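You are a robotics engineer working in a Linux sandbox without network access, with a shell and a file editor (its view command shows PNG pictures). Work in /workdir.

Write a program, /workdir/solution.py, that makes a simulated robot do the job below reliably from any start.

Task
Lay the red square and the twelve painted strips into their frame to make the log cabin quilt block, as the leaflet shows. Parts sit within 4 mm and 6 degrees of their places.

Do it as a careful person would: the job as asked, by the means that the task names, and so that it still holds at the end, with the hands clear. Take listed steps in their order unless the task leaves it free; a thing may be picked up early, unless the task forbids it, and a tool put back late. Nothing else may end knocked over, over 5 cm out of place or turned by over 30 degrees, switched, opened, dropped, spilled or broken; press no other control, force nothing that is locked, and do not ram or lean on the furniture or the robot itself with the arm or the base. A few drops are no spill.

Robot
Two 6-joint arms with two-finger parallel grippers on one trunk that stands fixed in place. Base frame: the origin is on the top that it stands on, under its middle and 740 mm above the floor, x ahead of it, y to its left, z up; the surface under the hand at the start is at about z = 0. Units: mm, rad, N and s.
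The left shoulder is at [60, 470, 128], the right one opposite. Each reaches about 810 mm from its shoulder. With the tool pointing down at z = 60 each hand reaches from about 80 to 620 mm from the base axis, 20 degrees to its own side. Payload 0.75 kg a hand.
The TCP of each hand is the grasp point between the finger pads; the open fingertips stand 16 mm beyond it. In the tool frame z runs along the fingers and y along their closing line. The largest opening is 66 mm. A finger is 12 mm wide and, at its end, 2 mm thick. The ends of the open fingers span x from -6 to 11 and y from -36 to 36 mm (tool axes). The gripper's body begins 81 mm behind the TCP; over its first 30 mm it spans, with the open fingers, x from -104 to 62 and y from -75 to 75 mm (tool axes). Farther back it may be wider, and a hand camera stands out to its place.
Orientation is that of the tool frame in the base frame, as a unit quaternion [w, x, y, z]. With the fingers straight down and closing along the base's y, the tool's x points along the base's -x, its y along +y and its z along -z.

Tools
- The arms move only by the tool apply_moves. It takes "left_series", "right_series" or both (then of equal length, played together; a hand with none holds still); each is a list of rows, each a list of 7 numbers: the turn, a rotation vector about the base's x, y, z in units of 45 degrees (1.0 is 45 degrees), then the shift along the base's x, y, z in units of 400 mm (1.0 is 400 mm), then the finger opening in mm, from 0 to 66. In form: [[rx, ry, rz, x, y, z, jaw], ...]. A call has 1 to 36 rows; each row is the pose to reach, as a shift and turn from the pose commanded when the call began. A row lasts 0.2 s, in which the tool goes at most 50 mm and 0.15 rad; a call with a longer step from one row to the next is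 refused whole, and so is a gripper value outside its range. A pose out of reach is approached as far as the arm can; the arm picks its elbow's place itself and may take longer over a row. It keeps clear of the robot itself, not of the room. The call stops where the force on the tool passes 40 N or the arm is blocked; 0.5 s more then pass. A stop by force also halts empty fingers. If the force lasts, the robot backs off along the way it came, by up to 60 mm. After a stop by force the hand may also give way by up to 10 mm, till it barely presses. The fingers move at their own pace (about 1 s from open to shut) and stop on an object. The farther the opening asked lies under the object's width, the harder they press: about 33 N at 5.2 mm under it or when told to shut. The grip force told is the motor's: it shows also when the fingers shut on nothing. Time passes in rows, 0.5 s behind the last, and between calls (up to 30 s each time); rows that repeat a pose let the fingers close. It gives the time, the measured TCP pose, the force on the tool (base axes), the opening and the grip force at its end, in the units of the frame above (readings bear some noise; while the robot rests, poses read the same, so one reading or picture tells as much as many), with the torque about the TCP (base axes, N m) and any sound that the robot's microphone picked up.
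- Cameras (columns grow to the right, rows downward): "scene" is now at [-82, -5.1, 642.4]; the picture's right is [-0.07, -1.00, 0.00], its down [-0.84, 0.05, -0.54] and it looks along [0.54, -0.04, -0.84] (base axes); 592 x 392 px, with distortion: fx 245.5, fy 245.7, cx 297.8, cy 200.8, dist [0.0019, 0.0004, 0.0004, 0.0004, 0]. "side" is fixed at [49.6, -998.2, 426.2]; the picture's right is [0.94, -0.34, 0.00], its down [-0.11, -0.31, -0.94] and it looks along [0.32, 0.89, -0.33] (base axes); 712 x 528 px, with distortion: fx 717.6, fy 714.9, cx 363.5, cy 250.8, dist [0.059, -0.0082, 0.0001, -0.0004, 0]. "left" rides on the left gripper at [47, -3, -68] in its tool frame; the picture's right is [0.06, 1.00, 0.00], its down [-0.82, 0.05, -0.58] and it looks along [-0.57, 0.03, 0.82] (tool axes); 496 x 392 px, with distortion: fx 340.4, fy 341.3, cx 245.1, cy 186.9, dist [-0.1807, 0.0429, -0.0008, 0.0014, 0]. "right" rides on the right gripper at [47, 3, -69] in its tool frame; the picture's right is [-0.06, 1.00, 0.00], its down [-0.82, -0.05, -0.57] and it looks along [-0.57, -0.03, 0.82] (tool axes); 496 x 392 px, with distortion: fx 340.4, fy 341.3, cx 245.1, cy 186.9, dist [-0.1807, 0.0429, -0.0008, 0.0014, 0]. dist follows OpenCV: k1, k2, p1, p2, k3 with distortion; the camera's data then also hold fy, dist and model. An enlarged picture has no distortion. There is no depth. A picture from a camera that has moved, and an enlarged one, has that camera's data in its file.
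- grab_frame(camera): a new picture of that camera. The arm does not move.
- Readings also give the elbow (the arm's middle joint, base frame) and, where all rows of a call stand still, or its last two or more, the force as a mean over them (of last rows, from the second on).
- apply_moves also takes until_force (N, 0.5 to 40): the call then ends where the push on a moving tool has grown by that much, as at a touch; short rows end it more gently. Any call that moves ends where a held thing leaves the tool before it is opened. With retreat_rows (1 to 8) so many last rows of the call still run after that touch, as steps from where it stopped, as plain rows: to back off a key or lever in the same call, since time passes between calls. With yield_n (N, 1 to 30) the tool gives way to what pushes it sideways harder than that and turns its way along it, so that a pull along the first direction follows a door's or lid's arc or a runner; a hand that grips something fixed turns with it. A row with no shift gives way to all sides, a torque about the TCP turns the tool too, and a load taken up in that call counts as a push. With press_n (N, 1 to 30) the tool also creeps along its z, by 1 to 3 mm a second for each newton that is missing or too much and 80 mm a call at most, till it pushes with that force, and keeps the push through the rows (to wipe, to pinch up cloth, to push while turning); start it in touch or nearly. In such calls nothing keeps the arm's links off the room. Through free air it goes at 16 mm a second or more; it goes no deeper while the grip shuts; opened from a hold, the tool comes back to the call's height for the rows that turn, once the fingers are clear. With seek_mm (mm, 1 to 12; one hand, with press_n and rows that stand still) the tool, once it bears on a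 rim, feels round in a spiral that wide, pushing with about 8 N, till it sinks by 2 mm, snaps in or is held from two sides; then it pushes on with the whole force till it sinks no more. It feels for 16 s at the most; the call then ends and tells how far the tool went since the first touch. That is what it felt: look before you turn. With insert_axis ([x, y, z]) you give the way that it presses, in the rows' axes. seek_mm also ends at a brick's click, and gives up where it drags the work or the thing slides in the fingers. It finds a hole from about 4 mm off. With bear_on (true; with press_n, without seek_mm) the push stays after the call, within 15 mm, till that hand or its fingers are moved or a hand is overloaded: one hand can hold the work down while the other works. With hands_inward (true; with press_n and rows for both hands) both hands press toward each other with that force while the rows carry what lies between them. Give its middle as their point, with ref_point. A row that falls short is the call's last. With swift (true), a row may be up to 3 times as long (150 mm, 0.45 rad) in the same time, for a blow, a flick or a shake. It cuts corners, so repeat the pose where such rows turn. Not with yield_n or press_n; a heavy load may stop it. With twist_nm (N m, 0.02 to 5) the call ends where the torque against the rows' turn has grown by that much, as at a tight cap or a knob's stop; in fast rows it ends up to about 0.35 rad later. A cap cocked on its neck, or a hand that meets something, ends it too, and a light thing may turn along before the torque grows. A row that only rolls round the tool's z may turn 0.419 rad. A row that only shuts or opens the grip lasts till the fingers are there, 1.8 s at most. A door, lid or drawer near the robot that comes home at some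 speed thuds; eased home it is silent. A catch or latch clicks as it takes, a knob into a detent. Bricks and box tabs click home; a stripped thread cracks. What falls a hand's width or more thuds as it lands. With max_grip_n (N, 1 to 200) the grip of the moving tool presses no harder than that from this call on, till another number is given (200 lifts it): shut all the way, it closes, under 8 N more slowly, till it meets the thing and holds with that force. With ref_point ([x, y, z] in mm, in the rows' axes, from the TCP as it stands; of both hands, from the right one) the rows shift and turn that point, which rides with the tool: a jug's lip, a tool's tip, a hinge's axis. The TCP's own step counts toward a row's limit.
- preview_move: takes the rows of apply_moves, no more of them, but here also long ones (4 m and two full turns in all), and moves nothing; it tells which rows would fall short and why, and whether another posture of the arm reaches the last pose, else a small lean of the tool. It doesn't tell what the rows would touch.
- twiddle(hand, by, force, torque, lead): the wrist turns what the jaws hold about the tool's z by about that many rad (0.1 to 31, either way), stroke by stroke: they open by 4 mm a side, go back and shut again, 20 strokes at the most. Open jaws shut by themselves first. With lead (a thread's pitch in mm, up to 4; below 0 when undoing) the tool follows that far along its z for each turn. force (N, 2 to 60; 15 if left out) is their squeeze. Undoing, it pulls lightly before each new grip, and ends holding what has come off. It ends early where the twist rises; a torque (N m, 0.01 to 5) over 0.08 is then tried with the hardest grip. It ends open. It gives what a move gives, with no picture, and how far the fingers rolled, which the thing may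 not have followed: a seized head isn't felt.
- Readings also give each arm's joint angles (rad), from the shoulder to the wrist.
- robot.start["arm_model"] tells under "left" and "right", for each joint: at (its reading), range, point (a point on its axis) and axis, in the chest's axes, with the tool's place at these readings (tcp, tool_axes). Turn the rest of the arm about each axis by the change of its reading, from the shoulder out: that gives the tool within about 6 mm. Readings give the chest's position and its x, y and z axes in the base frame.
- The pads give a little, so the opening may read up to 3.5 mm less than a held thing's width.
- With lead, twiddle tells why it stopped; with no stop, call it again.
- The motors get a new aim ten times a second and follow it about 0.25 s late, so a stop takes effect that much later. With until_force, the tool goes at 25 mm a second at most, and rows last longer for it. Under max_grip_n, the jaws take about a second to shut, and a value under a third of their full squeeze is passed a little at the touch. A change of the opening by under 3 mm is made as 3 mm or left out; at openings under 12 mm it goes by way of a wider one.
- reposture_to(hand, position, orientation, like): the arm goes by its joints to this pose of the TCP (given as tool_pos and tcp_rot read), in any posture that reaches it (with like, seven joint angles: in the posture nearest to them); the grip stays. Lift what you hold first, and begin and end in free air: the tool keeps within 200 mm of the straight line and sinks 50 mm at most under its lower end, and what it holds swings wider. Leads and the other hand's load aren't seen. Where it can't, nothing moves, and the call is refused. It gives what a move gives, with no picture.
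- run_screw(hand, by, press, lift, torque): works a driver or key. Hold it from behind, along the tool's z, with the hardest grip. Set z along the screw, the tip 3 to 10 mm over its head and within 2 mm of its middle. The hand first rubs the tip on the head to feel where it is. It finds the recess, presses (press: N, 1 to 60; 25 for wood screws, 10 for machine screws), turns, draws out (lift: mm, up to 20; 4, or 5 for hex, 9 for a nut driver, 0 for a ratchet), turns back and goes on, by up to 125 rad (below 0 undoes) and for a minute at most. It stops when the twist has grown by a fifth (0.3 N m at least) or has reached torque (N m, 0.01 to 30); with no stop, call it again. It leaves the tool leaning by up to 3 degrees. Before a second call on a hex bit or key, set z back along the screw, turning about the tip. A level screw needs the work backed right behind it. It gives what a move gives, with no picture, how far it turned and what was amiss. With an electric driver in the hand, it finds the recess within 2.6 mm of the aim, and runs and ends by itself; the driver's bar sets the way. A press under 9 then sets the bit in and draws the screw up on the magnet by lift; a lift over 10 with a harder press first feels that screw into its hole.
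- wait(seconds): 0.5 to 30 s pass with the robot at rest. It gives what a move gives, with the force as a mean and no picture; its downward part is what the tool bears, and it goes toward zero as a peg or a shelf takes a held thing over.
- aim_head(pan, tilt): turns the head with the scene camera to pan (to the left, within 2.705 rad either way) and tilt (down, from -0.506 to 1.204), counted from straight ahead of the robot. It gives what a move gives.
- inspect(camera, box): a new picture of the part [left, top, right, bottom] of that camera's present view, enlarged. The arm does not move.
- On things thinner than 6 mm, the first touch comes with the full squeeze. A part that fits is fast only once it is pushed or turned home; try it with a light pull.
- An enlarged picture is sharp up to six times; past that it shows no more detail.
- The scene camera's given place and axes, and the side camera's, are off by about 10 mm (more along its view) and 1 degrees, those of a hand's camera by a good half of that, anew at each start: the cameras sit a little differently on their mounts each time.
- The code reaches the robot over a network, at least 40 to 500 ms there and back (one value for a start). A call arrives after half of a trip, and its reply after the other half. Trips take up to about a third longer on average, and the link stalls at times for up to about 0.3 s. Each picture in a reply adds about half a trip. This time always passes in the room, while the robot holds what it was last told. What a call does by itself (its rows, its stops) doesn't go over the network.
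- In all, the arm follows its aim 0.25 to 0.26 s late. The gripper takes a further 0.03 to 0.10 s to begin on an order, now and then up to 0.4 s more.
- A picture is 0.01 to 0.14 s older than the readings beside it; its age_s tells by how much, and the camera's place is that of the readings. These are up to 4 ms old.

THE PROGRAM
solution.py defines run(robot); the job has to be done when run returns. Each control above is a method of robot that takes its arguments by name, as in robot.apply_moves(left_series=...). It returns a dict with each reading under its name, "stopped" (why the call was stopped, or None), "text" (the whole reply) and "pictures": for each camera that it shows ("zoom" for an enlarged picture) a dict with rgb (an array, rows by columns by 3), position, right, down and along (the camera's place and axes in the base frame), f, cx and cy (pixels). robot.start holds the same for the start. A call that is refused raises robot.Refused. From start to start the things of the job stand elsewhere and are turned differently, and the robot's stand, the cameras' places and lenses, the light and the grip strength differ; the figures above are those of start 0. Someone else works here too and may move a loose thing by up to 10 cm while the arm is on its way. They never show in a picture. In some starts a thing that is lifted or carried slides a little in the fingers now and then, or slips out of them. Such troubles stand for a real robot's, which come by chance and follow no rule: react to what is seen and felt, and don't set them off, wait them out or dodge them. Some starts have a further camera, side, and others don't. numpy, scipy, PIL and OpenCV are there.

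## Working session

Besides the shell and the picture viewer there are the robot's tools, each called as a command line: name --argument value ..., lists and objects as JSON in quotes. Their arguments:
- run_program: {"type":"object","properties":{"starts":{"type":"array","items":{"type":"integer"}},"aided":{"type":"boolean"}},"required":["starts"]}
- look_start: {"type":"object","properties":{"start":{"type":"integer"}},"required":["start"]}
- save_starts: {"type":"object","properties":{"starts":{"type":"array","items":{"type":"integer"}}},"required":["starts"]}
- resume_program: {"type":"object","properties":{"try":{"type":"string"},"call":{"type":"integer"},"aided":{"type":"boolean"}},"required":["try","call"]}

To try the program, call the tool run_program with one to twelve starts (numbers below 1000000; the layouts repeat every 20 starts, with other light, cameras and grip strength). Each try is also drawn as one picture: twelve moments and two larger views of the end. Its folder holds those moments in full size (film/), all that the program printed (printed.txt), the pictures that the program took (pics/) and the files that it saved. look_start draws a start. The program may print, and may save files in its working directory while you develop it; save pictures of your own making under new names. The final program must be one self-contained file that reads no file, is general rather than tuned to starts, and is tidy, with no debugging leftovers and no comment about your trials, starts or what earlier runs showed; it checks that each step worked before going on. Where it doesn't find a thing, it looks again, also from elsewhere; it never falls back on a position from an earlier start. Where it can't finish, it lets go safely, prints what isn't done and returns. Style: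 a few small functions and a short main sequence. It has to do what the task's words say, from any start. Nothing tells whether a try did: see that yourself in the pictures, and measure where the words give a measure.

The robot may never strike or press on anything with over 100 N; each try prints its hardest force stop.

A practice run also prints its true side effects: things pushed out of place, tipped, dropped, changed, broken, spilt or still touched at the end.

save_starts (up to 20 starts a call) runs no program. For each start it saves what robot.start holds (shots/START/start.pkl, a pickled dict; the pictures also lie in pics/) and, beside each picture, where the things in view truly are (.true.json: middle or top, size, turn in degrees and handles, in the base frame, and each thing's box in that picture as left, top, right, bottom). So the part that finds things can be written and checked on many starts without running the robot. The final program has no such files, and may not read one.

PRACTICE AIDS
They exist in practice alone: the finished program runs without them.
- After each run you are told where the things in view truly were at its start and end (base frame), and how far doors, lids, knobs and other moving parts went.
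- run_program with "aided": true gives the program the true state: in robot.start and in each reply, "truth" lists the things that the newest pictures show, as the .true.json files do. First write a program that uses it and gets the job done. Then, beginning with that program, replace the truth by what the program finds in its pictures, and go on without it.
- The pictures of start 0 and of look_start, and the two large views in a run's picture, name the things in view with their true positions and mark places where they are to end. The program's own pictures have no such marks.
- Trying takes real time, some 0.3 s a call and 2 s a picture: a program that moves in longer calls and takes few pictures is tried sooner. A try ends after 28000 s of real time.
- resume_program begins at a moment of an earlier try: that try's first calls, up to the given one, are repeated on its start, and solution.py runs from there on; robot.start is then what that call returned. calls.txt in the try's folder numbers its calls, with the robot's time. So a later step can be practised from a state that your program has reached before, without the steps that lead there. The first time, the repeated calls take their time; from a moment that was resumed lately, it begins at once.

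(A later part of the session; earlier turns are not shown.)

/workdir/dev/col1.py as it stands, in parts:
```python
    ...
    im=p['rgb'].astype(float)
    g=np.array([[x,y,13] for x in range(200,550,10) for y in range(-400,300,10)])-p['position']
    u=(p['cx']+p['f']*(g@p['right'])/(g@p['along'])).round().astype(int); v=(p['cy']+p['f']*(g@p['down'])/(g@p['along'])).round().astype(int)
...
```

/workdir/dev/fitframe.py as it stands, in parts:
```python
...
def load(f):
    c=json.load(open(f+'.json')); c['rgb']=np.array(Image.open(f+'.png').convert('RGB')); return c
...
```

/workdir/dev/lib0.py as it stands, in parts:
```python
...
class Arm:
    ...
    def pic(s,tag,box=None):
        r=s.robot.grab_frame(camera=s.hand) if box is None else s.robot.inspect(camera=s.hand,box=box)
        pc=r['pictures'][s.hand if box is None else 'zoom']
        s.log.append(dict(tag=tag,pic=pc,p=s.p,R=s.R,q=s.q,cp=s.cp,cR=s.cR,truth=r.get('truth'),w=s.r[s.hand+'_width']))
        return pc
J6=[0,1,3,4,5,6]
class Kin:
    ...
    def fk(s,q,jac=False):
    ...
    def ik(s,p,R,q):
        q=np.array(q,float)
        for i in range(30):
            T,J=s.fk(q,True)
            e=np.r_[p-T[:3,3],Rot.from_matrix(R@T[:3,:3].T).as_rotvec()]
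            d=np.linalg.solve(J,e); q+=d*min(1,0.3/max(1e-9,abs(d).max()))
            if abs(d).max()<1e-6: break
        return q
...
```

```bash
cd /workdir; cat > dev/vis0.py <<'EOF'
from itertools import combinations, product
import cv2
import numpy as np
from scipy.spatial import ConvexHull
from scipy.spatial.transform import Rotation

DEG = np.pi / 180
RED, CREAM, TEAL, YELLOW, BLUE, PINK, PURPLE, BROWN, BLACK = range(1, 10)
HSV_BOXES = {
    BLACK: ((0, 360), (0, .3), (0, 88)),
    BROWN: ((352, 392), (.17, .75), (25, 165)),
    CREAM: ((0, 360), (0, .13), (198, 999)),
    RED: ((338, 364), (.48, 1), (45, 999)),
    PINK: ((288, 338), (.12, .7), (60, 999)),
    PURPLE: ((238, 288), (.17, 1), (35, 999)),
    BLUE: ((204, 238), (.32, 1), (45, 999)),
    TEAL: ((165, 204), (.32, 1), (40, 999)),
    YELLOW: ((44, 70), (.4, 1), (70, 999))}

def pose(p=(0, 0, 0), turn=(0, 0, 0)):
    T = np.eye(4)
    T[:3, :3] = Rotation.from_rotvec(turn).as_matrix()
    T[:3, 3] = p
    return T

def apply(T, X):
    return X @ T[:3, :3].T + T[:3, 3]

def moved(T, d):
    out = pose(T[:3, 3] + d[:3], d[3:])
    out[:3, :3] = out[:3, :3] @ T[:3, :3]
    return out

def between(A, B):
    return np.r_[B[:3, 3] - A[:3, 3], Rotation.from_matrix(B[:3, :3] @ A[:3, :3].T).as_rotvec()]

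def unit(v):
    return v / np.linalg.norm(v, axis=-1, keepdims=True)

class Solid:
    def __init__(self, corners, shortest=0, spacing=3):
        self.corners = corners = np.array(corners, float)
        self.planes = np.unique(ConvexHull(corners).equations.round(5) + 0, axis=0)
        on = abs(corners @ self.planes[:, :3].T + self.planes[:, 3]) < .02
        rows = []
        for f, g in combinations(range(len(self.planes)), 2):
            ends = corners[on[:, f] & on[:, g]]
            if len(ends) == 2 and (length := np.linalg.norm(ends[1] - ends[0])) > shortest:
                along = (ends[1] - ends[0]) / length
                rows += [np.r_[ends[0] + s * along, along, f, g] for s in np.linspace(1.5, length - 1.5, int(length / spacing) + 1)]
        rows = np.reshape(rows, (-1, 8))
        self.points, self.along, self.faces = rows[:, :3], rows[:, 3:6], rows[:, 6:].astype(int)

    def entry(self, eye, X):
        start = self.planes[:, :3] @ eye + self.planes[:, 3]
        slope = (X - eye) @ self.planes[:, :3].T
        t = -start / np.where(abs(slope) < 1e-9, 1e-9, slope)
        enter, leave = np.where(slope < 0, t, 0).max(1), np.where(slope >= 0, t, np.inf).min(1)
        return np.where(enter < leave, enter, np.inf)

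def box(size, **kw):
    return Solid(list(product(*[(-s / 2, s / 2) for s in size])), **kw)

class Thing:
    def __init__(self, name, colour, solids, T=None):
        self.name, self.colour, self.solids, self.T = name, colour, solids, T

def frame_solids(inner=88.5, floor=0, lip=7, top=9, outer=104.5, ch=2):
    bar = np.array([(r, s * r, z) for r, z in ((inner, floor), (inner, lip), (inner + ch, top), (outer, top), (outer, floor)) for s in (1, -1)])
    return [Solid(apply(pose(turn=(0, 0, k * np.pi / 2)), bar), shortest=100, spacing=4) for k in range(4)]

class View:
    def __init__(self, pic, grey):
        self.f = np.array([pic['f'], pic.get('fy', pic['f'])])
        self.centre = np.array([pic['cx'], pic['cy']])
        self.dist = pic.get('dist', np.zeros(5))
        self.T = np.eye(4)
        self.T[:3, :3] = Rotation.from_matrix(np.array([pic['right'], pic['down'], pic['along']]).T).as_matrix()
        self.T[:3, 3] = pic['position']
        self.raw = cv2.GaussianBlur(pic['rgb'].astype(np.float32), (0, 0), .7)
        self.size = np.array(self.raw.shape[1::-1])
        self.balance(grey)

    def balance(self, grey):
        rgb = self.raw * (150 / np.asarray(grey)).astype(np.float32)
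        self.rgb = np.where(self.raw > 248, rgb.max(2, keepdims=True), rgb)
        hue, sat, val = cv2.split(cv2.cvtColor(self.rgb, cv2.COLOR_RGB2HSV))
        self.label = np.zeros(hue.shape, np.uint8)
        for colour, (h, s, v) in HSV_BOXES.items():
            self.label[((hue - h[0]) % 360 <= h[1] - h[0]) & (sat >= s[0]) & (sat <= s[1]) & (val >= v[0]) & (val <= v[1])] = colour

    def project(self, X):
        X = (X - self.T[:3, 3]) @ self.T[:3, :3]
        x, y = np.clip(X[..., :2] / np.maximum(X[..., 2:], 1), -1.6, 1.6).T
        k1, k2, p1, p2, _ = self.dist
        r = x * x + y * y
        g = 1 + k1 * r + k2 * r * r
        return np.array([x * g + 2 * p1 * x * y + p2 * (r + 2 * x * x), y * g + p1 * (r + 2 * y * y) + 2 * p2 * x * y]).T * self.f + self.centre

    def inside(self, uv, margin=1):
        return ((uv >= margin) & (uv <= self.size - 1 - margin)).all(-1)

    def labels(self, uv):
        u, v = np.moveaxis(np.clip(uv.round().astype(int), 0, self.size - 1), -1, 0)
        return self.label[v, u]

    def colours(self, uv):
        uv = uv.astype(np.float32)
        return cv2.remap(self.rgb, uv[..., 0], uv[..., 1], cv2.INTER_LINEAR, borderMode=cv2.BORDER_REPLICATE)

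def first_hit(things, eye, X):
    best, who = np.full(len(X), np.inf), np.full(len(X), -1)
    for i, thing in enumerate(things):
        back = np.linalg.inv(thing.T)
        for solid in thing.solids:
            t = solid.entry(apply(back, eye), apply(back, X))
            who[t < best] = i
            best = np.minimum(best, t)
    return who, best

def outline(view, thing):
    eye, rows = view.T[:3, 3], []
    for solid in thing.solids:
        X, along = apply(thing.T, solid.points), solid.along @ thing.T[:3, :3].T
        normals = solid.planes[solid.faces, :3] @ thing.T[:3, :3].T
        sight = unit(X - eye)
        facing = (normals * sight[:, None]).sum(2) < 0
        top = facing & (normals[..., 2] > .72) & (thing.colour < BROWN)
        keep = (top.any(1) | ((facing.sum(1) == 1) & (thing.colour != CREAM))) & view.inside(view.project(X), 4)
        own = np.where(top.any(1), top.argmax(1), facing.argmax(1))
        n, other = normals[np.arange(len(X)), own], normals[np.arange(len(X)), 1 - own]
        leaving = other - n * (other * n).sum(1, keepdims=True)
        out = unit(np.cross(along, sight))
        out *= np.sign((out * leaving).sum(1, keepdims=True))
        rows.append(np.c_[X, along, out, top.any(1)][keep])
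    return np.concatenate(rows)

def find_edges(view, things, reach):
    eye = view.T[:3, 3]
    parts = [outline(view, t) for t in things]
    owner = np.concatenate([np.full(len(p), i) for i, p in enumerate(parts)])
    rows = np.concatenate(parts)
    colour_of = np.array([t.colour for t in things] + [0])
    X, out = rows[:, :3], rows[:, 6:9]
    step = out * np.linalg.norm(X - eye, axis=1, keepdims=True) / view.f[0]
    crease = colour_of[first_hit(things, eye, X + 2 * step)[0]] == colour_of[owner]
    keep = (first_hit(things, eye, X - 2 * step)[0] == owner) & (first_hit(things, eye, X + .01 * step)[1] > .995)
    keep &= ~crease | ((rows[:, 9] > 0) & (reach <= 4)) | (colour_of[owner] == CREAM)
    rows, owner, crease = rows[keep], owner[keep], crease[keep]
    if not len(rows):
        return owner, rows[:, :3], rows[:, :3], rows[:, 0], rows[:, 0]
    X, colour = rows[:, :3], colour_of[owner][:, None]
    uv = view.project(X)
    slope = np.stack([view.project(X + .1 * e) - uv for e in np.eye(3)], 2) / .1
    tangent = unit(np.einsum('nij,nj->ni', slope, rows[:, 3:6]))
    normal = tangent[:, ::-1] * (1, -1)
    normal *= np.sign(np.einsum('ni,nij,nj->n', normal, slope, rows[:, 6:9]))[:, None]
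    s = np.arange(-reach - 3, reach + 3.1, .5)
    line = uv[:, None] + s[:, None] * normal[:, None]
    rgb = sum(view.colours(line + k * tangent[:, None]) for k in (-1.5, 0, 1.5)) / 3
    label = view.labels(line)
    n = len(s) - 12
    at = lambda a, k: a[:, 6 + k:6 + k + n]
    change = lambda k: np.linalg.norm(at(rgb, k + 2) - at(rgb, k - 2), axis=2)
    before, here, after = change(-1), change(0), change(1)
    ok = (here >= before) & (here > after) & (here > 10) & (at(label, -4) == colour) & view.inside(at(line, 0), 3)
    ok &= np.where(crease[:, None] & (colour != CREAM), at(rgb, -3).sum(2) > at(rgb, 3).sum(2), at(label, 4) != colour)
    ok &= (colour == BLACK) | ((at(label, 4) != BLACK) & (at(label, 6) != BLACK))
    score = ok * np.minimum(here, 60) * np.exp(-(at(s[None], 0) / reach) ** 2)
    i, best = np.arange(len(X)), score.argmax(1)
    b, h, a = before[i, best], here[i, best], after[i, best]
    offset = s[6 + best] + .25 * (a - b) / np.maximum(2 * h - a - b, 1e-6)
    found = score[i, best] > 0
    hidden = (view.labels(uv - 3 * normal) == BLACK) | (view.labels(uv + 3 * normal) == BLACK)
    keep = found | ~hidden | (colour[:, 0] == BLACK)
    return owner[keep], X[keep], np.einsum('ni,nij->nj', normal, slope)[keep], np.where(found, offset, 0)[keep], (found * np.minimum(h / 30, 1))[keep]

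def fit(view, things, slack, cam_slack=None, pivot=None, reaches=(10, 6, 4, 2.5, 2.5), noise=2.):
    pivot = view.T.copy() if pivot is None else pivot
    mount = np.linalg.inv(pivot) @ view.T
    sigma = np.maximum(np.concatenate([slack.get(t.name, np.zeros(6)) for t in things] + [np.zeros(6) if cam_slack is None else cam_slack]), 1e-7)
    priors = [t.T for t in things] + [pivot]
    for reach in reaches:
        owner, X, slope, offset, weight = find_edges(view, things, reach)
        poses = [t.T for t in things] + [pivot]
        J = np.zeros((len(X), len(poses), 6))
        J[np.arange(len(X)), owner] = np.c_[slope, np.cross(X - np.array(poses)[owner, :3, 3], slope)]
        J[:, -1] = -np.c_[slope, np.cross(X - pivot[:3, 3], slope)]
        J = J.reshape(len(X), len(sigma)) * sigma
        away = np.concatenate([between(a, b) for a, b in zip(priors, poses)]) / sigma
        d = np.zeros(len(sigma))
        for scale in (reach, reach / 2, reach / 4, reach / 4):
            w = weight / (1 + ((offset - J @ d) / scale) ** 2) / noise ** 2
            H = J.T * w @ J + np.eye(len(sigma))
            d = np.linalg.solve(H, J.T @ (w * offset) - away)
        for thing, step in zip(things, (d * sigma).reshape(-1, 6)):
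            thing.T = moved(thing.T, step)
        pivot = moved(pivot, (d * sigma)[-6:])
        view.T = pivot @ mount
    rest = offset - J @ d
    good = (weight > 0) & (abs(rest) < 1.2)
    view.dbg = (owner, X, rest, weight, good)
    view.cov = np.linalg.inv(H) * sigma * sigma[:, None]
    return {t.name: (good[owner == i].sum(), (owner == i).sum()) for i, t in enumerate(things)}

def surface(view, things):
    eye, X, who = view.T[:3, 3], [], []
    for i, thing in enumerate(things):
        for solid in thing.solids:
            middle = solid.corners.mean(0)
            X.append(apply(thing.T, middle + .8 * (solid.points[::3] - middle)))
            who.append(np.full(len(X[-1]), thing.colour))
    return np.concatenate(X), np.concatenate(who)

def swing(view, things, span):
    X, colour = surface(view, things)
    uv = view.project(X)
    near = view.inside(uv, -span)
    uv, colour = uv[near] - view.centre, colour[near]
    shifts = np.array(list(product(np.arange(-span, span + 1, 3), repeat=2)))
    best = (-np.inf,)
    for roll, zoom in product(np.arange(-6, 7, 2) * DEG * span / 45, (1 - span / 600, 1, 1 + span / 600)):
        spun = zoom * uv @ pose(turn=(0, 0, roll))[:2, :2].T + view.centre + shifts[:, None]
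        seen = view.labels(spun)
        score = (view.inside(spun) * np.where(seen == colour, 1, np.where(seen == BLACK, 0, -.5))).sum(1) - .02 * np.linalg.norm(shifts, axis=1)
        best = max(best, (score.max(), roll, zoom, *shifts[score.argmax()]))
    _, roll, zoom, du, dv = best
    depth = np.median(np.linalg.norm(X[near] - view.T[:3, 3], axis=1))
    view.T = view.T @ pose((0, 0, depth * (1 - 1 / zoom)), (dv / view.f[0], -du / view.f[0], -roll))
EOF
cat > dev/dbg.py <<'EOF'
import numpy as np, cv2, pickle, json
from PIL import Image
np.set_printoptions(precision=2,suppress=True,linewidth=200)
PAL=np.array([(128,128,128),(255,0,0),(255,255,255),(0,200,180),(255,255,0),(0,60,255),(255,150,220),(140,0,220),(130,60,0),(0,0,0)],np.uint8)
def draw(view,s=2):
    im=cv2.resize(np.clip(view.raw,0,255).astype(np.uint8),None,fx=s,fy=s,interpolation=cv2.INTER_CUBIC)
    if hasattr(view,'dbg'):
        owner,X,rest,w,good=view.dbg
        if len(X):
            for p,g,ww in zip((view.project(X)+.5)*s-.5,good,w):
                cv2.circle(im,(int(round(p[0])),int(round(p[1]))),1,(0,255,0) if g else ((255,0,255) if ww>0 else (255,0,0)),-1)
    return im
def sheet(ims,cols,out='pics/a.png',scale=1):
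    h=max(i.shape[0] for i in ims); w=max(i.shape[1] for i in ims)
    W=np.zeros((h*((len(ims)+cols-1)//cols),w*cols,3),np.uint8)
    for k,i in enumerate(ims): W[h*(k//cols):h*(k//cols)+i.shape[0],w*(k%cols):w*(k%cols)+i.shape[1]]=i
    if scale!=1: W=cv2.resize(W,None,fx=scale,fy=scale,interpolation=cv2.INTER_AREA)
    Image.fromarray(W).save(out)
EOF
cat > dev/t1.py <<'EOF'
import sys,time; sys.path.insert(0,'dev')
from vis0 import *; from dbg import *
COL=dict(center=RED,cream=CREAM,teal=TEAL,yellow=YELLOW,blue=BLUE,pink=PINK,purple=PURPLE)
def world(truth,shrink=0):
    th=[]
    for t in truth:
        n=t['name']
        if 'frame' in n: th.append(Thing(n,BROWN,frame_solids(),pose((*t['centre'][:2],23),(0,0,t['yaw']*DEG))))
        elif 'strip' in n or 'square' in n:
            c=[v for k,v in COL.items() if k in n][0]
            th.append(Thing(n,c,[box(np.array(t['size'])-[shrink,shrink,0])],pose((*t['centre'][:2],20.5),(0,0,t['yaw']*DEG))))
    return th
def grey_of(view):
    g=np.array([[x,y,13] for x in range(200,550,6) for y in range(-500,340,6)]); uv=view.project(g); uv=uv[view.inside(uv)].astype(int)
    c=view.raw[uv[:,1],uv[:,0]]; c=c[c.max(1)>95]
    return np.median(c,0)
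if __name__=='__main__':
  run=sys.argv[1]
  D=pickle.load(open(f'runs/{run}/log.pkl','rb'))
  ims=[];res=[]
  greys={}
  for tag in ('scene','left','right'):
    greys[tag]=grey_of(View(D['start']['pictures'][tag],[150]*3)) if tag=='scene' else np.median([grey_of(View(l['pic'],[150]*3)) for l in D['log'] if l['tag']==tag][5:],0)
  print(greys)
  for i,l in enumerate(D['log']):
    t0=time.time()
    v=View(l['pic'],greys[l['tag']]); th=world(D['start']['truth']); T0=v.T.copy()
    swing(v,th,45 if l['tag']!='scene' else 24)
    sl={t.name:np.array([.3,.3,0,0,0,.3*DEG]) for t in th}
    fit(v,th,{},np.array([30,30,30,.2,.2,.2]),reaches=(16,12,8))
    q=fit(v,th,sl,np.array([30,30,30,.2,.2,.2]))
    d=between(T0,v.T); g=sum(a for a,b in q.values()); n=sum(b for a,b in q.values())
    print(i,l['tag'],d[:3],d[3:]/DEG,g,n,'rms %.2f'%np.std(v.dbg[2][v.dbg[4]]),'sd',np.sqrt(np.diag(v.cov)[-6:])/[1,1,1,DEG,DEG,DEG],'%.1fs'%(time.time()-t0))
    res.append(dict(tag=l['tag'],T0=T0,T=v.T,cov=v.cov[-6:,-6:],g=g,n=n,q=l.get('q'),p=l.get('p'),R=l.get('R')))
    if i in map(int,sys.argv[2:]): ims+=[draw(v),cv2.resize(PAL[v.label],None,fx=2,fy=2,interpolation=0)]
  pickle.dump(res,open(f'dev/res_{run}.pkl','wb'))
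  if ims: sheet(ims,4,scale=.42)
EOF
python3 dev/t1.py 005_start13 2 4 10 15 20 30
```

```text
{'scene': array([180.12, 145.79, 120.05], dtype=float32), 'left': array([177.56, 160.82, 145.05], dtype=float32), 'right': array([161.31, 151.15, 135.11], dtype=float32)}
0 scene [ 0.63 11.41 -6.53] [-0.58  0.51  0.46] 1900 2145 rms 0.25 sd [1.96 2.29 1.62 0.14 0.18 0.08] 0.6s
1 scene [ 0.69 10.16 -7.8 ] [-0.48  0.4   0.54] 968 1038 rms 0.37 sd [1.82 2.58 2.53 0.19 0.2  0.09] 0.3s
2 scene [ 0.66 11.79 -7.63] [-0.58  0.41  0.46] 1454 1574 rms 0.36 sd [1.   1.54 0.97 0.1  0.1  0.06] 0.4s
3 scene [ 1.   13.67 -5.19] [-0.67  0.54  0.47] 942 1046 rms 0.37 sd [1.75 1.76 2.38 0.14 0.17 0.08] 0.3s
4 right [-3.64 -2.95  5.63] [-0.2   0.6  -1.53] 285 299 rms 0.26 sd [2.23 1.24 0.69 0.21 0.42 0.22] 0.5s
5 right [-3.2  -3.93  4.84] [-0.03  0.44 -1.43] 209 221 rms 0.33 sd [1.51 1.04 0.63 0.2  0.32 0.22] 0.4s
6 right [ 2.6  -7.74  5.42] [-0.01  1.45 -1.44] 669 735 rms 0.42 sd [0.71 0.55 0.36 0.07 0.12 0.09] 0.7s
7 right [2.76 0.86 4.56] [-0.6   1.   -1.39] 628 775 rms 0.40 sd [0.98 0.49 0.36 0.08 0.19 0.09] 0.6s
8 right [-4.66 -5.38  2.34] [ 0.15  0.6  -1.84] 284 309 rms 0.35 sd [1.43 0.82 0.52 0.16 0.25 0.21] 0.5s
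9 right [-5.36  0.67  4.23] [ 0.09 -0.04 -1.48] 201 314 rms 0.36 sd [3.17 1.65 1.28 0.4  0.77 0.2 ] 0.3s
10 right [-1.45 -2.83  9.15] [ 0.87  1.6  -1.14] 117 202 rms 0.40 sd [4.56 3.2  1.76 1.18 0.95 0.34] 0.3s
11 right [ 0.5  -4.99  6.64] [ 0.26  1.17 -1.51] 487 607 rms 0.42 sd [0.78 0.34 0.58 0.1  0.18 0.08] 0.9s
12 right [2.61 3.46 6.57] [ 0.25  1.15 -1.33] 268 369 rms 0.40 sd [1.96 0.85 0.76 0.26 0.49 0.17] 0.3s
13 right [-8.69 -1.52  7.65] [-0.07  0.62 -1.22] 210 294 rms 0.49 sd [3.78 1.19 1.99 0.41 0.77 0.43] 0.4s
14 right [-1.98 -2.83  4.09] [-0.35  0.68 -1.37] 468 545 rms 0.43 sd [0.67 0.92 1.11 0.15 0.21 0.1 ] 0.6s
15 right [-1.23 -2.31  4.66] [-0.55  0.77 -1.5 ] 327 433 rms 0.49 sd [0.37 0.57 0.74 0.13 0.14 0.09] 0.6s
16 right [ 1.81 -7.4   5.98] [-0.18  1.39 -1.54] 334 368 rms 0.35 sd [0.85 0.45 1.2  0.18 0.18 0.1 ] 0.7s
17 right [3.89 0.76 4.23] [-0.77  1.33 -1.57] 406 485 rms 0.34 sd [1.33 0.69 1.28 0.26 0.34 0.11] 0.5s
18 right [-3.27 -5.1   2.25] [ 0.04  0.85 -1.92] 448 516 rms 0.36 sd [0.6  0.71 1.06 0.12 0.19 0.13] 0.7s
19 left [ -5.43 -11.58   1.  ] [ 0.12 -1.42 -1.47] 476 539 rms 0.41 sd [0.73 0.97 0.9  0.16 0.2  0.12] 0.6s
20 left [ -4.8  -11.5    1.66] [ 0.13 -1.23 -1.86] 339 410 rms 0.41 sd [0.57 0.81 1.54 0.16 0.31 0.15] 0.5s
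21 left [ 5.79 -5.87  3.39] [-0.   -1.54 -1.74] 470 604 rms 0.42 sd [0.86 0.54 0.98 0.2  0.15 0.12] 0.5s
22 left [-10.37  -1.52   2.88] [ 0.46 -1.13 -1.64] 494 565 rms 0.42 sd [0.74 0.49 1.18 0.17 0.1  0.12] 0.7s
23 left [-8.73 -8.79  3.15] [ 0.45 -1.09 -2.17] 352 389 rms 0.39 sd [0.65 0.9  1.36 0.14 0.24 0.21] 0.6s
24 left [ -3.73 -14.2    1.45] [ 1.42 -1.06 -1.69] 181 257 rms 0.39 sd [2.01 2.23 1.36 0.47 0.57 0.22] 0.3s
25 left [ -2.9  -12.77   1.63] [ 1.11 -0.83 -2.06] 102 202 rms 0.27 sd [1.22 2.19 1.04 0.58 0.51 0.29] 0.3s
26 left [4.19 6.8  8.35] [-3.58 -1.8  -2.15] 222 299 rms 0.43 sd [2.56 2.03 1.38 0.63 0.71 0.25] 0.3s
27 left [-9.96 -2.38  4.16] [ 1.44 -1.21 -1.87] 421 605 rms 0.39 sd [0.85 0.45 0.95 0.19 0.19 0.08] 0.8s
28 left [-13.14 -13.69   4.43] [ 2.72 -2.12 -1.53] 190 260 rms 0.39 sd [1.32 1.43 1.42 0.38 0.41 0.24] 0.4s
29 left [-2.83 -9.13  3.27] [ 0.47 -0.88 -1.96] 241 331 rms 0.39 sd [2.18 3.58 2.78 0.96 0.57 0.19] 0.4s
30 left [ -2.55 -10.23   4.28] [ 0.6  -0.6  -2.35] 254 329 rms 0.38 sd [0.66 0.79 1.16 0.21 0.25 0.17] 0.4s
31 left [-2.9  11.36  3.26] [-4.25 -4.19 -2.83] 74 112 rms 0.37 sd [12.48  4.11  6.    1.4   3.64  0.56] 0.2s
32 left [-7.48 -0.92  5.69] [ 1.43 -0.8  -2.18] 399 602 rms 0.47 sd [0.87 0.53 0.68 0.14 0.17 0.12] 0.8s
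33 left [-6.94 -7.31  5.05] [ 1.09 -0.76 -2.21] 516 694 rms 0.45 sd [0.7  0.66 0.96 0.09 0.19 0.12] 0.7s
```

View /workdir/pics/a.png

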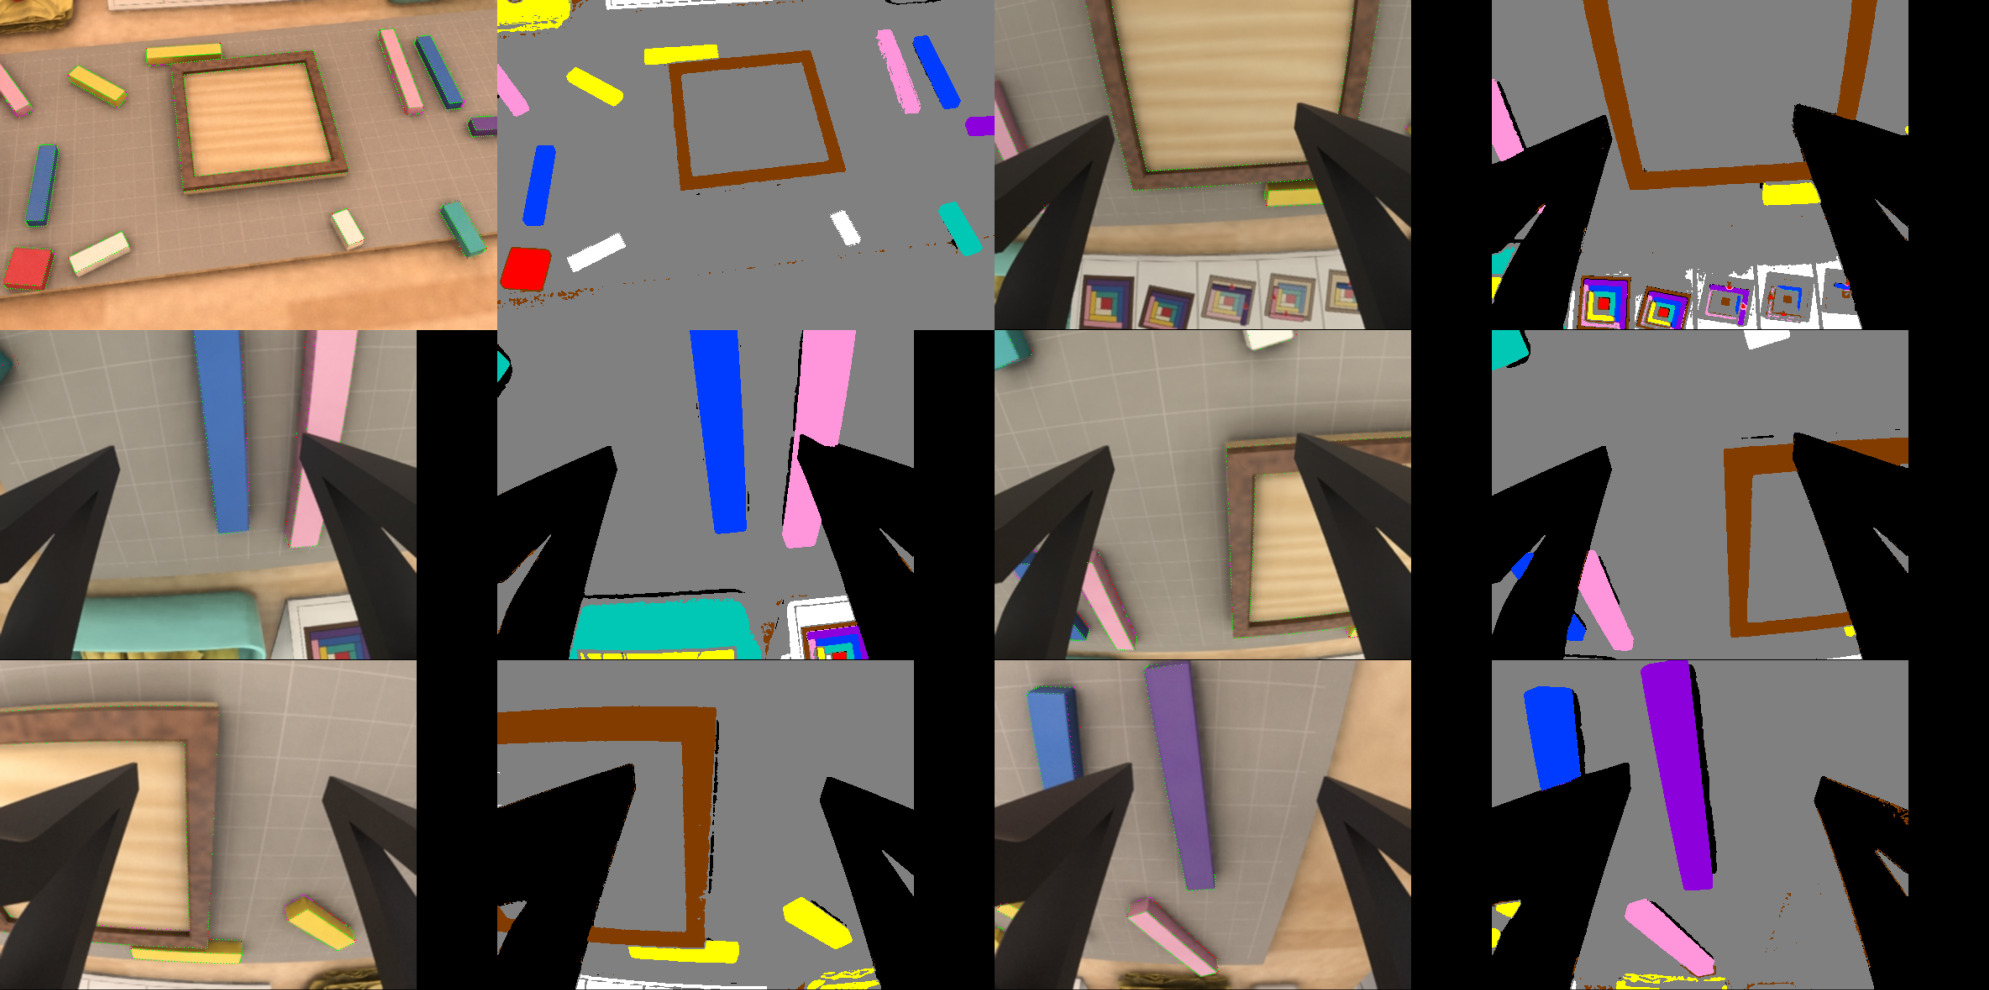

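```bash
cd /workdir; python3 - <<'EOF'
import re
s=open('dev/vis0.py').read()
s=s.replace("""val <= v[1])] = colour
""","""val <= v[1])] = colour
        black = (self.label == BLACK).astype(np.uint8)
        solid = cv2.dilate(cv2.morphologyEx(black, cv2.MORPH_OPEN, np.ones((13, 13))), np.ones((17, 17)))
        self.label[black > solid] = 0
""")
open('dev/vis0.py','w').write(s)
EOF
cat > dev/t2.py <<'EOF'
import sys,time; sys.path.insert(0,'dev')
from t1 import *
from collections import defaultdict
for run in ('005_start0','005_start13'):
  D=pickle.load(open(f'runs/{run}/log.pkl','rb'))
  greys={}; res=[]
  for tag in ('scene','left','right'):
    greys[tag]=grey_of(View(D['start']['pictures'][tag],[150]*3)) if tag=='scene' else np.median([grey_of(View(l['pic'],[150]*3)) for l in D['log'] if l['tag']==tag][5:],0)
  acc=defaultdict(list)
  for i,l in enumerate(D['log']):
    v=View(l['pic'],greys[l['tag']]); th=world(D['start']['truth'],float(sys.argv[1])); T0=v.T.copy()
    swing(v,th,45 if l['tag']!='scene' else 24)
    sl={t.name:np.array([.5,.5,0,0,0,.5*DEG]) for t in th}
    fit(v,th,{},np.array([30,30,30,.2,.2,.2]),reaches=(16,12,8))
    q=fit(v,th,sl,np.array([30,30,30,.2,.2,.2]))
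    owner,X,rest,w,good=v.dbg
    res.append(dict(tag=l['tag'],T0=T0,T=v.T,cov=v.cov[-6:,-6:],q=l.get('q'),p=l.get('p'),R=l.get('R')))
    if i==0: continue
    for o,x,r,ww in zip(owner,X,rest,w):
        if ww==0 or abs(r)>2: continue
        t=th[o]; b=apply(np.linalg.inv(t.T),x); mm=np.linalg.norm(x-v.T[:3,3])/v.f[0]
        if t.colour==BROWN: key=('frame',round(max(abs(b[0]),abs(b[1]))),round(b[2]))
        else:
            h=t.solids[0].corners.max(0); e=abs(abs(b)-h)<.2
            key=('piece','long' if not e[0] else ('end' if not e[1] else 'vert'),('top' if b[2]>0 else 'bot') if e[2] else '')
        acc[(l['tag']=='scene',)+key].append((r,mm))
  for k in sorted(acc):
    a=np.array(acc[k]); print(run,k,len(a),'px %.2f sd %.2f mm/px %.2f'%(np.median(a[:,0]),a[:,0].std(),a[:,1].mean()))
  pickle.dump(res,open(f'dev/res_{run}.pkl','wb'))
EOF
python3 dev/t2.py 0
```

```text
005_start0 (False, 'frame', 88, 0) 406 px -0.27 sd 0.42 mm/px 0.90
005_start0 (False, 'frame', 88, 7) 314 px -0.05 sd 0.36 mm/px 0.69
005_start0 (False, 'frame', 89, 0) 550 px -0.50 sd 0.29 mm/px 0.87
005_start0 (False, 'frame', 89, 7) 251 px -0.17 sd 0.27 mm/px 0.63
005_start0 (False, 'frame', 90, 9) 32 px -0.13 sd 0.22 mm/px 0.92
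005_start0 (False, 'frame', 91, 9) 79 px -0.25 sd 0.37 mm/px 0.97
005_start0 (False, 'frame', 104, 0) 311 px -0.22 sd 0.37 mm/px 0.72
005_start0 (False, 'frame', 104, 9) 587 px -0.12 sd 0.31 mm/px 0.85
005_start0 (False, 'frame', 105, 0) 395 px -0.25 sd 0.46 mm/px 0.73
005_start0 (False, 'frame', 105, 9) 580 px -0.29 sd 0.27 mm/px 0.90
005_start0 (False, 'piece', 'end', 'bot') 390 px -0.71 sd 0.63 mm/px 0.89
005_start0 (False, 'piece', 'end', 'top') 1129 px -0.19 sd 0.49 mm/px 0.83
005_start0 (False, 'piece', 'long', 'bot') 2303 px -0.73 sd 0.63 mm/px 0.84
005_start0 (False, 'piece', 'long', 'top') 4953 px -0.35 sd 0.60 mm/px 0.81
005_start0 (False, 'piece', 'vert', '') 650 px -0.51 sd 0.57 mm/px 0.86
005_start0 (True, 'frame', 88, 0) 74 px -0.03 sd 0.19 mm/px 1.22
005_start0 (True, 'frame', 88, 7) 68 px -0.38 sd 0.15 mm/px 1.06
005_start0 (True, 'frame', 89, 0) 178 px 0.05 sd 0.35 mm/px 1.19
005_start0 (True, 'frame', 89, 7) 9 px -0.46 sd 0.16 mm/px 1.16
005_start0 (True, 'frame', 104, 0) 83 px -0.25 sd 0.14 mm/px 1.06
005_start0 (True, 'frame', 104, 9) 90 px -0.09 sd 0.16 mm/px 1.22
005_start0 (True, 'frame', 105, 0) 12 px -0.11 sd 0.07 mm/px 1.16
005_start0 (True, 'frame', 105, 9) 183 px -0.06 sd 0.22 mm/px 1.18
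005_start0 (True, 'piece', 'end', 'bot') 110 px -0.70 sd 0.39 mm/px 1.22
005_start0 (True, 'piece', 'end', 'top') 351 px -0.33 sd 0.43 mm/px 1.23
005_start0 (True, 'piece', 'long', 'bot') 698 px -0.72 sd 0.31 mm/px 1.26
005_start0 (True, 'piece', 'long', 'top') 1558 px -0.37 sd 0.37 mm/px 1.24
005_start0 (True, 'piece', 'vert', '') 198 px -0.72 sd 0.49 mm/px 1.25
005_start13 (False, 'frame', 88, 0) 668 px -0.46 sd 0.37 mm/px 0.86
005_start13 (False, 'frame', 88, 7) 232 px -0.15 sd 0.20 mm/px 0.68
005_start13 (False, 'frame', 89, 0) 319 px -0.48 sd 0.39 mm/px 0.90
005_start13 (False, 'frame', 89, 7) 334 px -0.13 sd 0.38 mm/px 0.66
005_start13 (False, 'frame', 90, 9) 32 px -0.48 sd 0.18 mm/px 0.97
005_start13 (False, 'frame', 91, 9) 85 px -0.28 sd 0.14 mm/px 0.98
005_start13 (False, 'frame', 104, 0) 280 px -0.23 sd 0.44 mm/px 0.74
005_start13 (False, 'frame', 104, 9) 680 px -0.19 sd 0.32 mm/px 0.83
005_start13 (False, 'frame', 105, 0) 440 px -0.19 sd 0.60 mm/px 0.75
005_start13 (False, 'frame', 105, 9) 453 px -0.07 sd 0.28 mm/px 0.86
005_start13 (False, 'piece', 'end', 'bot') 332 px -0.77 sd 0.71 mm/px 0.88
005_start13 (False, 'piece', 'end', 'top') 1032 px -0.18 sd 0.49 mm/px 0.88
005_start13 (False, 'piece', 'long', 'bot') 2027 px -0.66 sd 0.59 mm/px 0.89
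005_start13 (False, 'piece', 'long', 'top') 4895 px -0.34 sd 0.56 mm/px 0.85
005_start13 (False, 'piece', 'vert', '') 621 px -0.56 sd 0.63 mm/px 0.90
005_start13 (True, 'frame', 88, 0) 85 px -0.37 sd 0.25 mm/px 1.19
005_start13 (True, 'frame', 88, 7) 50 px 0.08 sd 0.11 mm/px 1.13
005_start13 (True, 'frame', 89, 0) 123 px 0.02 sd 0.18 mm/px 1.18
005_start13 (True, 'frame', 89, 7) 69 px -0.29 sd 0.17 mm/px 1.04
005_start13 (True, 'frame', 104, 0) 11 px -0.41 sd 0.06 mm/px 1.13
005_start13 (True, 'frame', 104, 9) 151 px -0.07 sd 0.24 mm/px 1.17
005_start13 (True, 'frame', 105, 0) 84 px -0.32 sd 0.09 mm/px 1.04
005_start13 (True, 'frame', 105, 9) 138 px -0.08 sd 0.15 mm/px 1.18
005_start13 (True, 'piece', 'end', 'bot') 153 px -0.65 sd 0.45 mm/px 1.17
005_start13 (True, 'piece', 'end', 'top') 366 px -0.34 sd 0.41 mm/px 1.17
005_start13 (True, 'piece', 'long', 'bot') 610 px -0.59 sd 0.39 mm/px 1.23
005_start13 (True, 'piece', 'long', 'top') 1505 px -0.38 sd 0.38 mm/px 1.21
005_start13 (True, 'piece', 'vert', '') 208 px -0.77 sd 0.39 mm/px 1.22
```

```bash
cd /workdir; sed -i "s/\[box(np.array(t\['size'\])-\[shrink,shrink,0\])\]/[box(np.array(t['size'])-[shrink,shrink,shrink])]/" dev/t1.py; python3 dev/t2.py 0.6 | grep piece | grep 13; cat > dev/t3.py <<'EOF'
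import sys; sys.path.insert(0,'dev')
from vis0 import *; from dbg import *; from lib0 import Kin,J6,Rot
from scipy.optimize import least_squares
for run in ('005_start0','005_start13'):
  D=pickle.load(open(f'runs/{run}/log.pkl','rb')); res=pickle.load(open(f'dev/res_{run}.pkl','rb'))
  for h in ('right','left'):
    k=Kin(D['start'],h); R=[r for r in res if r['tag']==h]
    for r in R:
        Tt=np.eye(4); Tt[:3,:3]=r['R']; Tt[:3,3]=r['p']; r['M']=np.linalg.inv(Tt)@r['T0']; r['Tt']=Tt
        r['qi']=k.ik(r['p'],r['R'],r['q'][J6])
    print(run,h,'ik-q max',np.abs([r['qi']-r['q'][J6] for r in R]).max(0)*1e3,'mount',R[0]['M'][:3,3],np.ptp([r['M'][:3,3] for r in R],axis=0))
    def pred(x,r,mode):
        T,J=k.fk(r['qi'],True)
        dq=x[:6].copy()
        if mode>=1: dq+=x[12:18]*(-J[2])/400
        Tn=k.fk(r['qi']+dq)
        if mode>=2: Tn=pose(x[18:21],x[21:24])@Tn
        return Tn@pose(x[6:9],x[9:12])@r['M']
    sig=np.r_[[.04]*6,[5]*3,[.012]*3,[.02]*6,[4]*3,[.005]*3]
    for mode in (0,1,2):
        def f(x):
            o=[x/sig]
            for r in R:
                C=r['cov']+np.diag([.3**2]*3+[.002**2]*3)
                o.append(np.linalg.solve(np.linalg.cholesky(C),between(pred(x,r,mode),r['T'])))
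            return np.concatenate(o)
        s=least_squares(f,np.zeros(24),x_scale=sig,loss='soft_l1',f_scale=2); x=s.x
        E=[]
        for r in R:
            M=pose(x[6:9],x[9:12])@r['M']; e=between(pred(x,r,mode)@np.linalg.inv(M),r['T']@np.linalg.inv(M)); E.append(e/[1,1,1,DEG,DEG,DEG])
        print(' mode',mode,'cost %.1f'%s.cost,'rms',np.sqrt(np.mean(np.square(E),0)),'dq',x[:6]/DEG,'mount',x[6:9],x[9:12]/DEG,'flex',x[12:18]/DEG, 'base',x[18:21],x[21:]/DEG)
    if run.endswith('13'): print(np.array(E))
EOF
python3 dev/t3.py
```

```text
005_start13 (False, 'piece', 'end', 'bot') 369 px -0.38 sd 0.57 mm/px 0.87
005_start13 (False, 'piece', 'end', 'top') 1073 px -0.08 sd 0.38 mm/px 0.88
005_start13 (False, 'piece', 'long', 'bot') 2061 px -0.35 sd 0.47 mm/px 0.88
005_start13 (False, 'piece', 'long', 'top') 4972 px -0.21 sd 0.39 mm/px 0.85
005_start13 (False, 'piece', 'vert', '') 544 px -0.36 sd 0.51 mm/px 0.89
005_start13 (True, 'piece', 'end', 'bot') 154 px -0.33 sd 0.36 mm/px 1.17
005_start13 (True, 'piece', 'end', 'top') 369 px -0.12 sd 0.26 mm/px 1.17
005_start13 (True, 'piece', 'long', 'bot') 613 px -0.31 sd 0.41 mm/px 1.23
005_start13 (True, 'piece', 'long', 'top') 1494 px -0.19 sd 0.24 mm/px 1.21
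005_start13 (True, 'piece', 'vert', '') 175 px -0.49 sd 0.35 mm/px 1.21
005_start0 right ik-q max [1.66 1.7  2.   3.19 2.84 2.46] mount [ 47.3    3.13 -68.71] [1.11 0.92 0.78]
 mode 0 cost 72.7 rms [1.23 1.37 1.11 0.19 0.24 0.1 ] dq [-0.59 -0.6   1.21  2.55 -2.08  1.48] mount [ 0.85  6.24 -7.08] [-0.13 -0.14  0.13] flex [0. 0. 0. 0. 0. 0.] base [0. 0. 0.] [0. 0. 0.]
 mode 1 cost 54.6 rms [1.17 1.27 0.62 0.15 0.25 0.1 ] dq [-0.63 -1.4   1.67  2.58 -2.07  1.43] mount [ 0.78  6.38 -6.73] [-0.09 -0.02  0.12] flex [ 0.    0.67 -0.54  1.25 -1.11 -0.  ] base [0. 0. 0.] [0. 0. 0.]
 mode 2 cost 11.4 rms [0.62 0.22 0.51 0.12 0.2  0.07] dq [-0.66 -0.17  0.27  2.66 -1.8   1.31] mount [ 0.37  6.61 -4.66] [-0.15 -0.01  0.11] flex [ 0.    0.06  0.01  0.13 -0.3  -0.  ] base [-3.09 -2.35  0.06] [-0.14 -0.09 -0.15]
005_start0 left ik-q max [2.24 2.13 4.04 2.17 2.95 3.97] mount [ 46.79  -1.74 -68.4 ] [2.9  1.55 0.52]
 mode 0 cost 43.8 rms [1.17 0.89 0.97 0.27 0.37 0.14] dq [ 0.71 -0.11  0.68 -0.63 -1.79  1.95] mount [3.62 0.98 0.31] [-0.46 -0.11 -0.16] flex [0. 0. 0. 0. 0. 0.] base [0. 0. 0.] [0. 0. 0.]
 mode 1 cost 38.6 rms [1.06 0.9  0.73 0.29 0.36 0.14] dq [ 0.71 -0.46  1.37 -0.65 -1.82  1.96] mount [3.67 0.91 0.47] [-0.47 -0.08 -0.16] flex [ 0.    0.27 -0.86 -0.59  0.27 -0.  ] base [0. 0. 0.] [0. 0. 0.]
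 mode 2 cost 12.4 rms [0.57 0.53 0.39 0.22 0.24 0.13] dq [ 0.26  0.1   0.39 -0.59 -1.55  1.45] mount [3.7  1.23 1.93] [-0.34 -0.17 -0.12] flex [-0.   -0.04 -0.33  0.09  0.26 -0.  ] base [-3.45 -1.49 -1.64] [ 0.23 -0.13  0.12]
005_start13 right ik-q max [2.37 1.51 2.55 2.76 2.99 4.33] mount [ 47.03   3.29 -68.61] [0.74 0.91 0.57]
 mode 0 cost 51.6 rms [1.21 1.37 0.77 0.3  0.26 0.17] dq [-0.7   0.25 -0.38  0.74  1.13  0.58] mount [ 3.33 -0.43 -5.14] [-0.11 -0.19  0.05] flex [0. 0. 0. 0. 0. 0.] base [0. 0. 0.] [0. 0. 0.]
 mode 1 cost 50.9 rms [1.17 1.36 0.78 0.3  0.26 0.17] dq [-0.68  0.3  -0.69  0.73  1.16  0.6 ] mount [ 3.29 -0.47 -4.83] [-0.12 -0.21  0.05] flex [-0.   -0.07  0.39 -0.2   0.05  0.  ] base [0. 0. 0.] [0. 0. 0.]
 mode 2 cost 14.7 rms [1.07 0.59 0.78 0.32 0.26 0.17] dq [-0.36 -0.63  0.25  0.79  1.04  0.96] mount [ 3.82 -0.45 -5.22] [-0.08 -0.27  0.08] flex [-0.    0.15  0.03  0.1  -0.38  0.  ] base [ 3.64 -1.15 -1.93] [-0.19  0.13  0.13]
[[-2.15 -0.59 -0.2   0.11 -0.45 -0.17]
 [-1.02 -0.78 -0.63  0.15 -0.43  0.08]
 [-0.01 -0.33 -0.05  0.09  0.04 -0.05]
 [-0.09 -0.15  0.04  0.05 -0.02  0.  ]
 [-1.32  0.14 -0.23 -0.01 -0.38 -0.18]
 [-0.79  0.55 -0.59 -0.31 -0.44 -0.  ]
 [-0.19 -1.78  0.65  1.02  0.4   0.44]
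 [ 0.21  0.    0.55 -0.2   0.06  0.05]
 [ 0.76  0.45  0.18  0.14  0.24  0.07]
 [-2.8  -0.11  2.52 -0.48 -0.05  0.34]
 [ 0.31 -0.37 -0.37  0.03 -0.02  0.06]
 [ 0.15  0.06 -0.32 -0.07  0.01  0.07]
 [-0.16  0.14  0.75 -0.09  0.07 -0.04]
 [ 0.28  0.11  0.56  0.02  0.16 -0.05]
 [-0.57  0.55  0.24 -0.03 -0.03 -0.17]]
005_start13 left ik-q max [2.27 2.17 2.98 3.27 3.52 2.95] mount [ 46.45  -1.71 -68.4 ] [2.9  2.08 0.48]
 mode 0 cost 29.6 rms [3.26 2.24 2.95 1.03 1.53 0.3 ] dq [ 0.84  0.12  0.01 -1.44 -0.53 -0.73] mount [ 1.51 -9.62 -4.45] [0.23 0.47 0.06] flex [0. 0. 0. 0. 0. 0.] base [0. 0. 0.] [0. 0. 0.]
 mode 1 cost 28.0 rms [3.23 2.24 2.92 1.05 1.54 0.3 ] dq [ 0.84  0.17  0.54 -1.43 -0.59 -0.73] mount [ 1.58 -9.63 -4.97] [0.23 0.47 0.06] flex [ 0.    0.   -0.68 -0.54  0.38 -0.  ] base [0. 0. 0.] [0. 0. 0.]
 mode 2 cost 20.1 rms [3.05 2.36 2.95 1.05 1.52 0.3 ] dq [ 0.67 -0.12  0.2  -1.58 -0.55 -0.89] mount [ 1.62 -9.42 -3.54] [0.26 0.45 0.08] flex [-0.    0.08 -0.29 -0.09  0.29 -0.  ] base [-1.87 -1.51  0.82] [0.07 0.22 0.06]
[[ -0.5    0.11  -0.78   0.03  -0.26   0.  ]
 [ -0.    -0.14  -0.25  -0.01  -0.06   0.01]
 [  0.57  -0.37  -0.18   0.08   0.14   0.02]
 [ -0.05   0.31  -0.7   -0.22   0.05   0.01]
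 [  0.16   0.51   0.51  -0.05   0.12   0.02]
 [ -0.03  -1.08  -0.39   0.41  -0.13   0.06]
 [  0.25  -0.63  -0.34   0.15  -0.03   0.09]
 [  1.72   2.91  -0.48  -1.52   0.86   0.34]
 [ -0.36  -0.08   0.11   0.13  -0.13   0.02]
 [ -0.86  -0.56   0.08   0.3   -0.42   0.18]
 [  0.19   0.35   1.44   0.06   0.32  -0.09]
 [  0.02  -0.09   0.59  -0.03   0.14  -0.09]
 [-11.61   8.52 -11.23  -3.73  -5.77  -1.08]
 [  0.4    0.08  -0.37  -0.01   0.16  -0.09]
 [  0.17   0.29   0.29  -0.04   0.09   0.04]]
```

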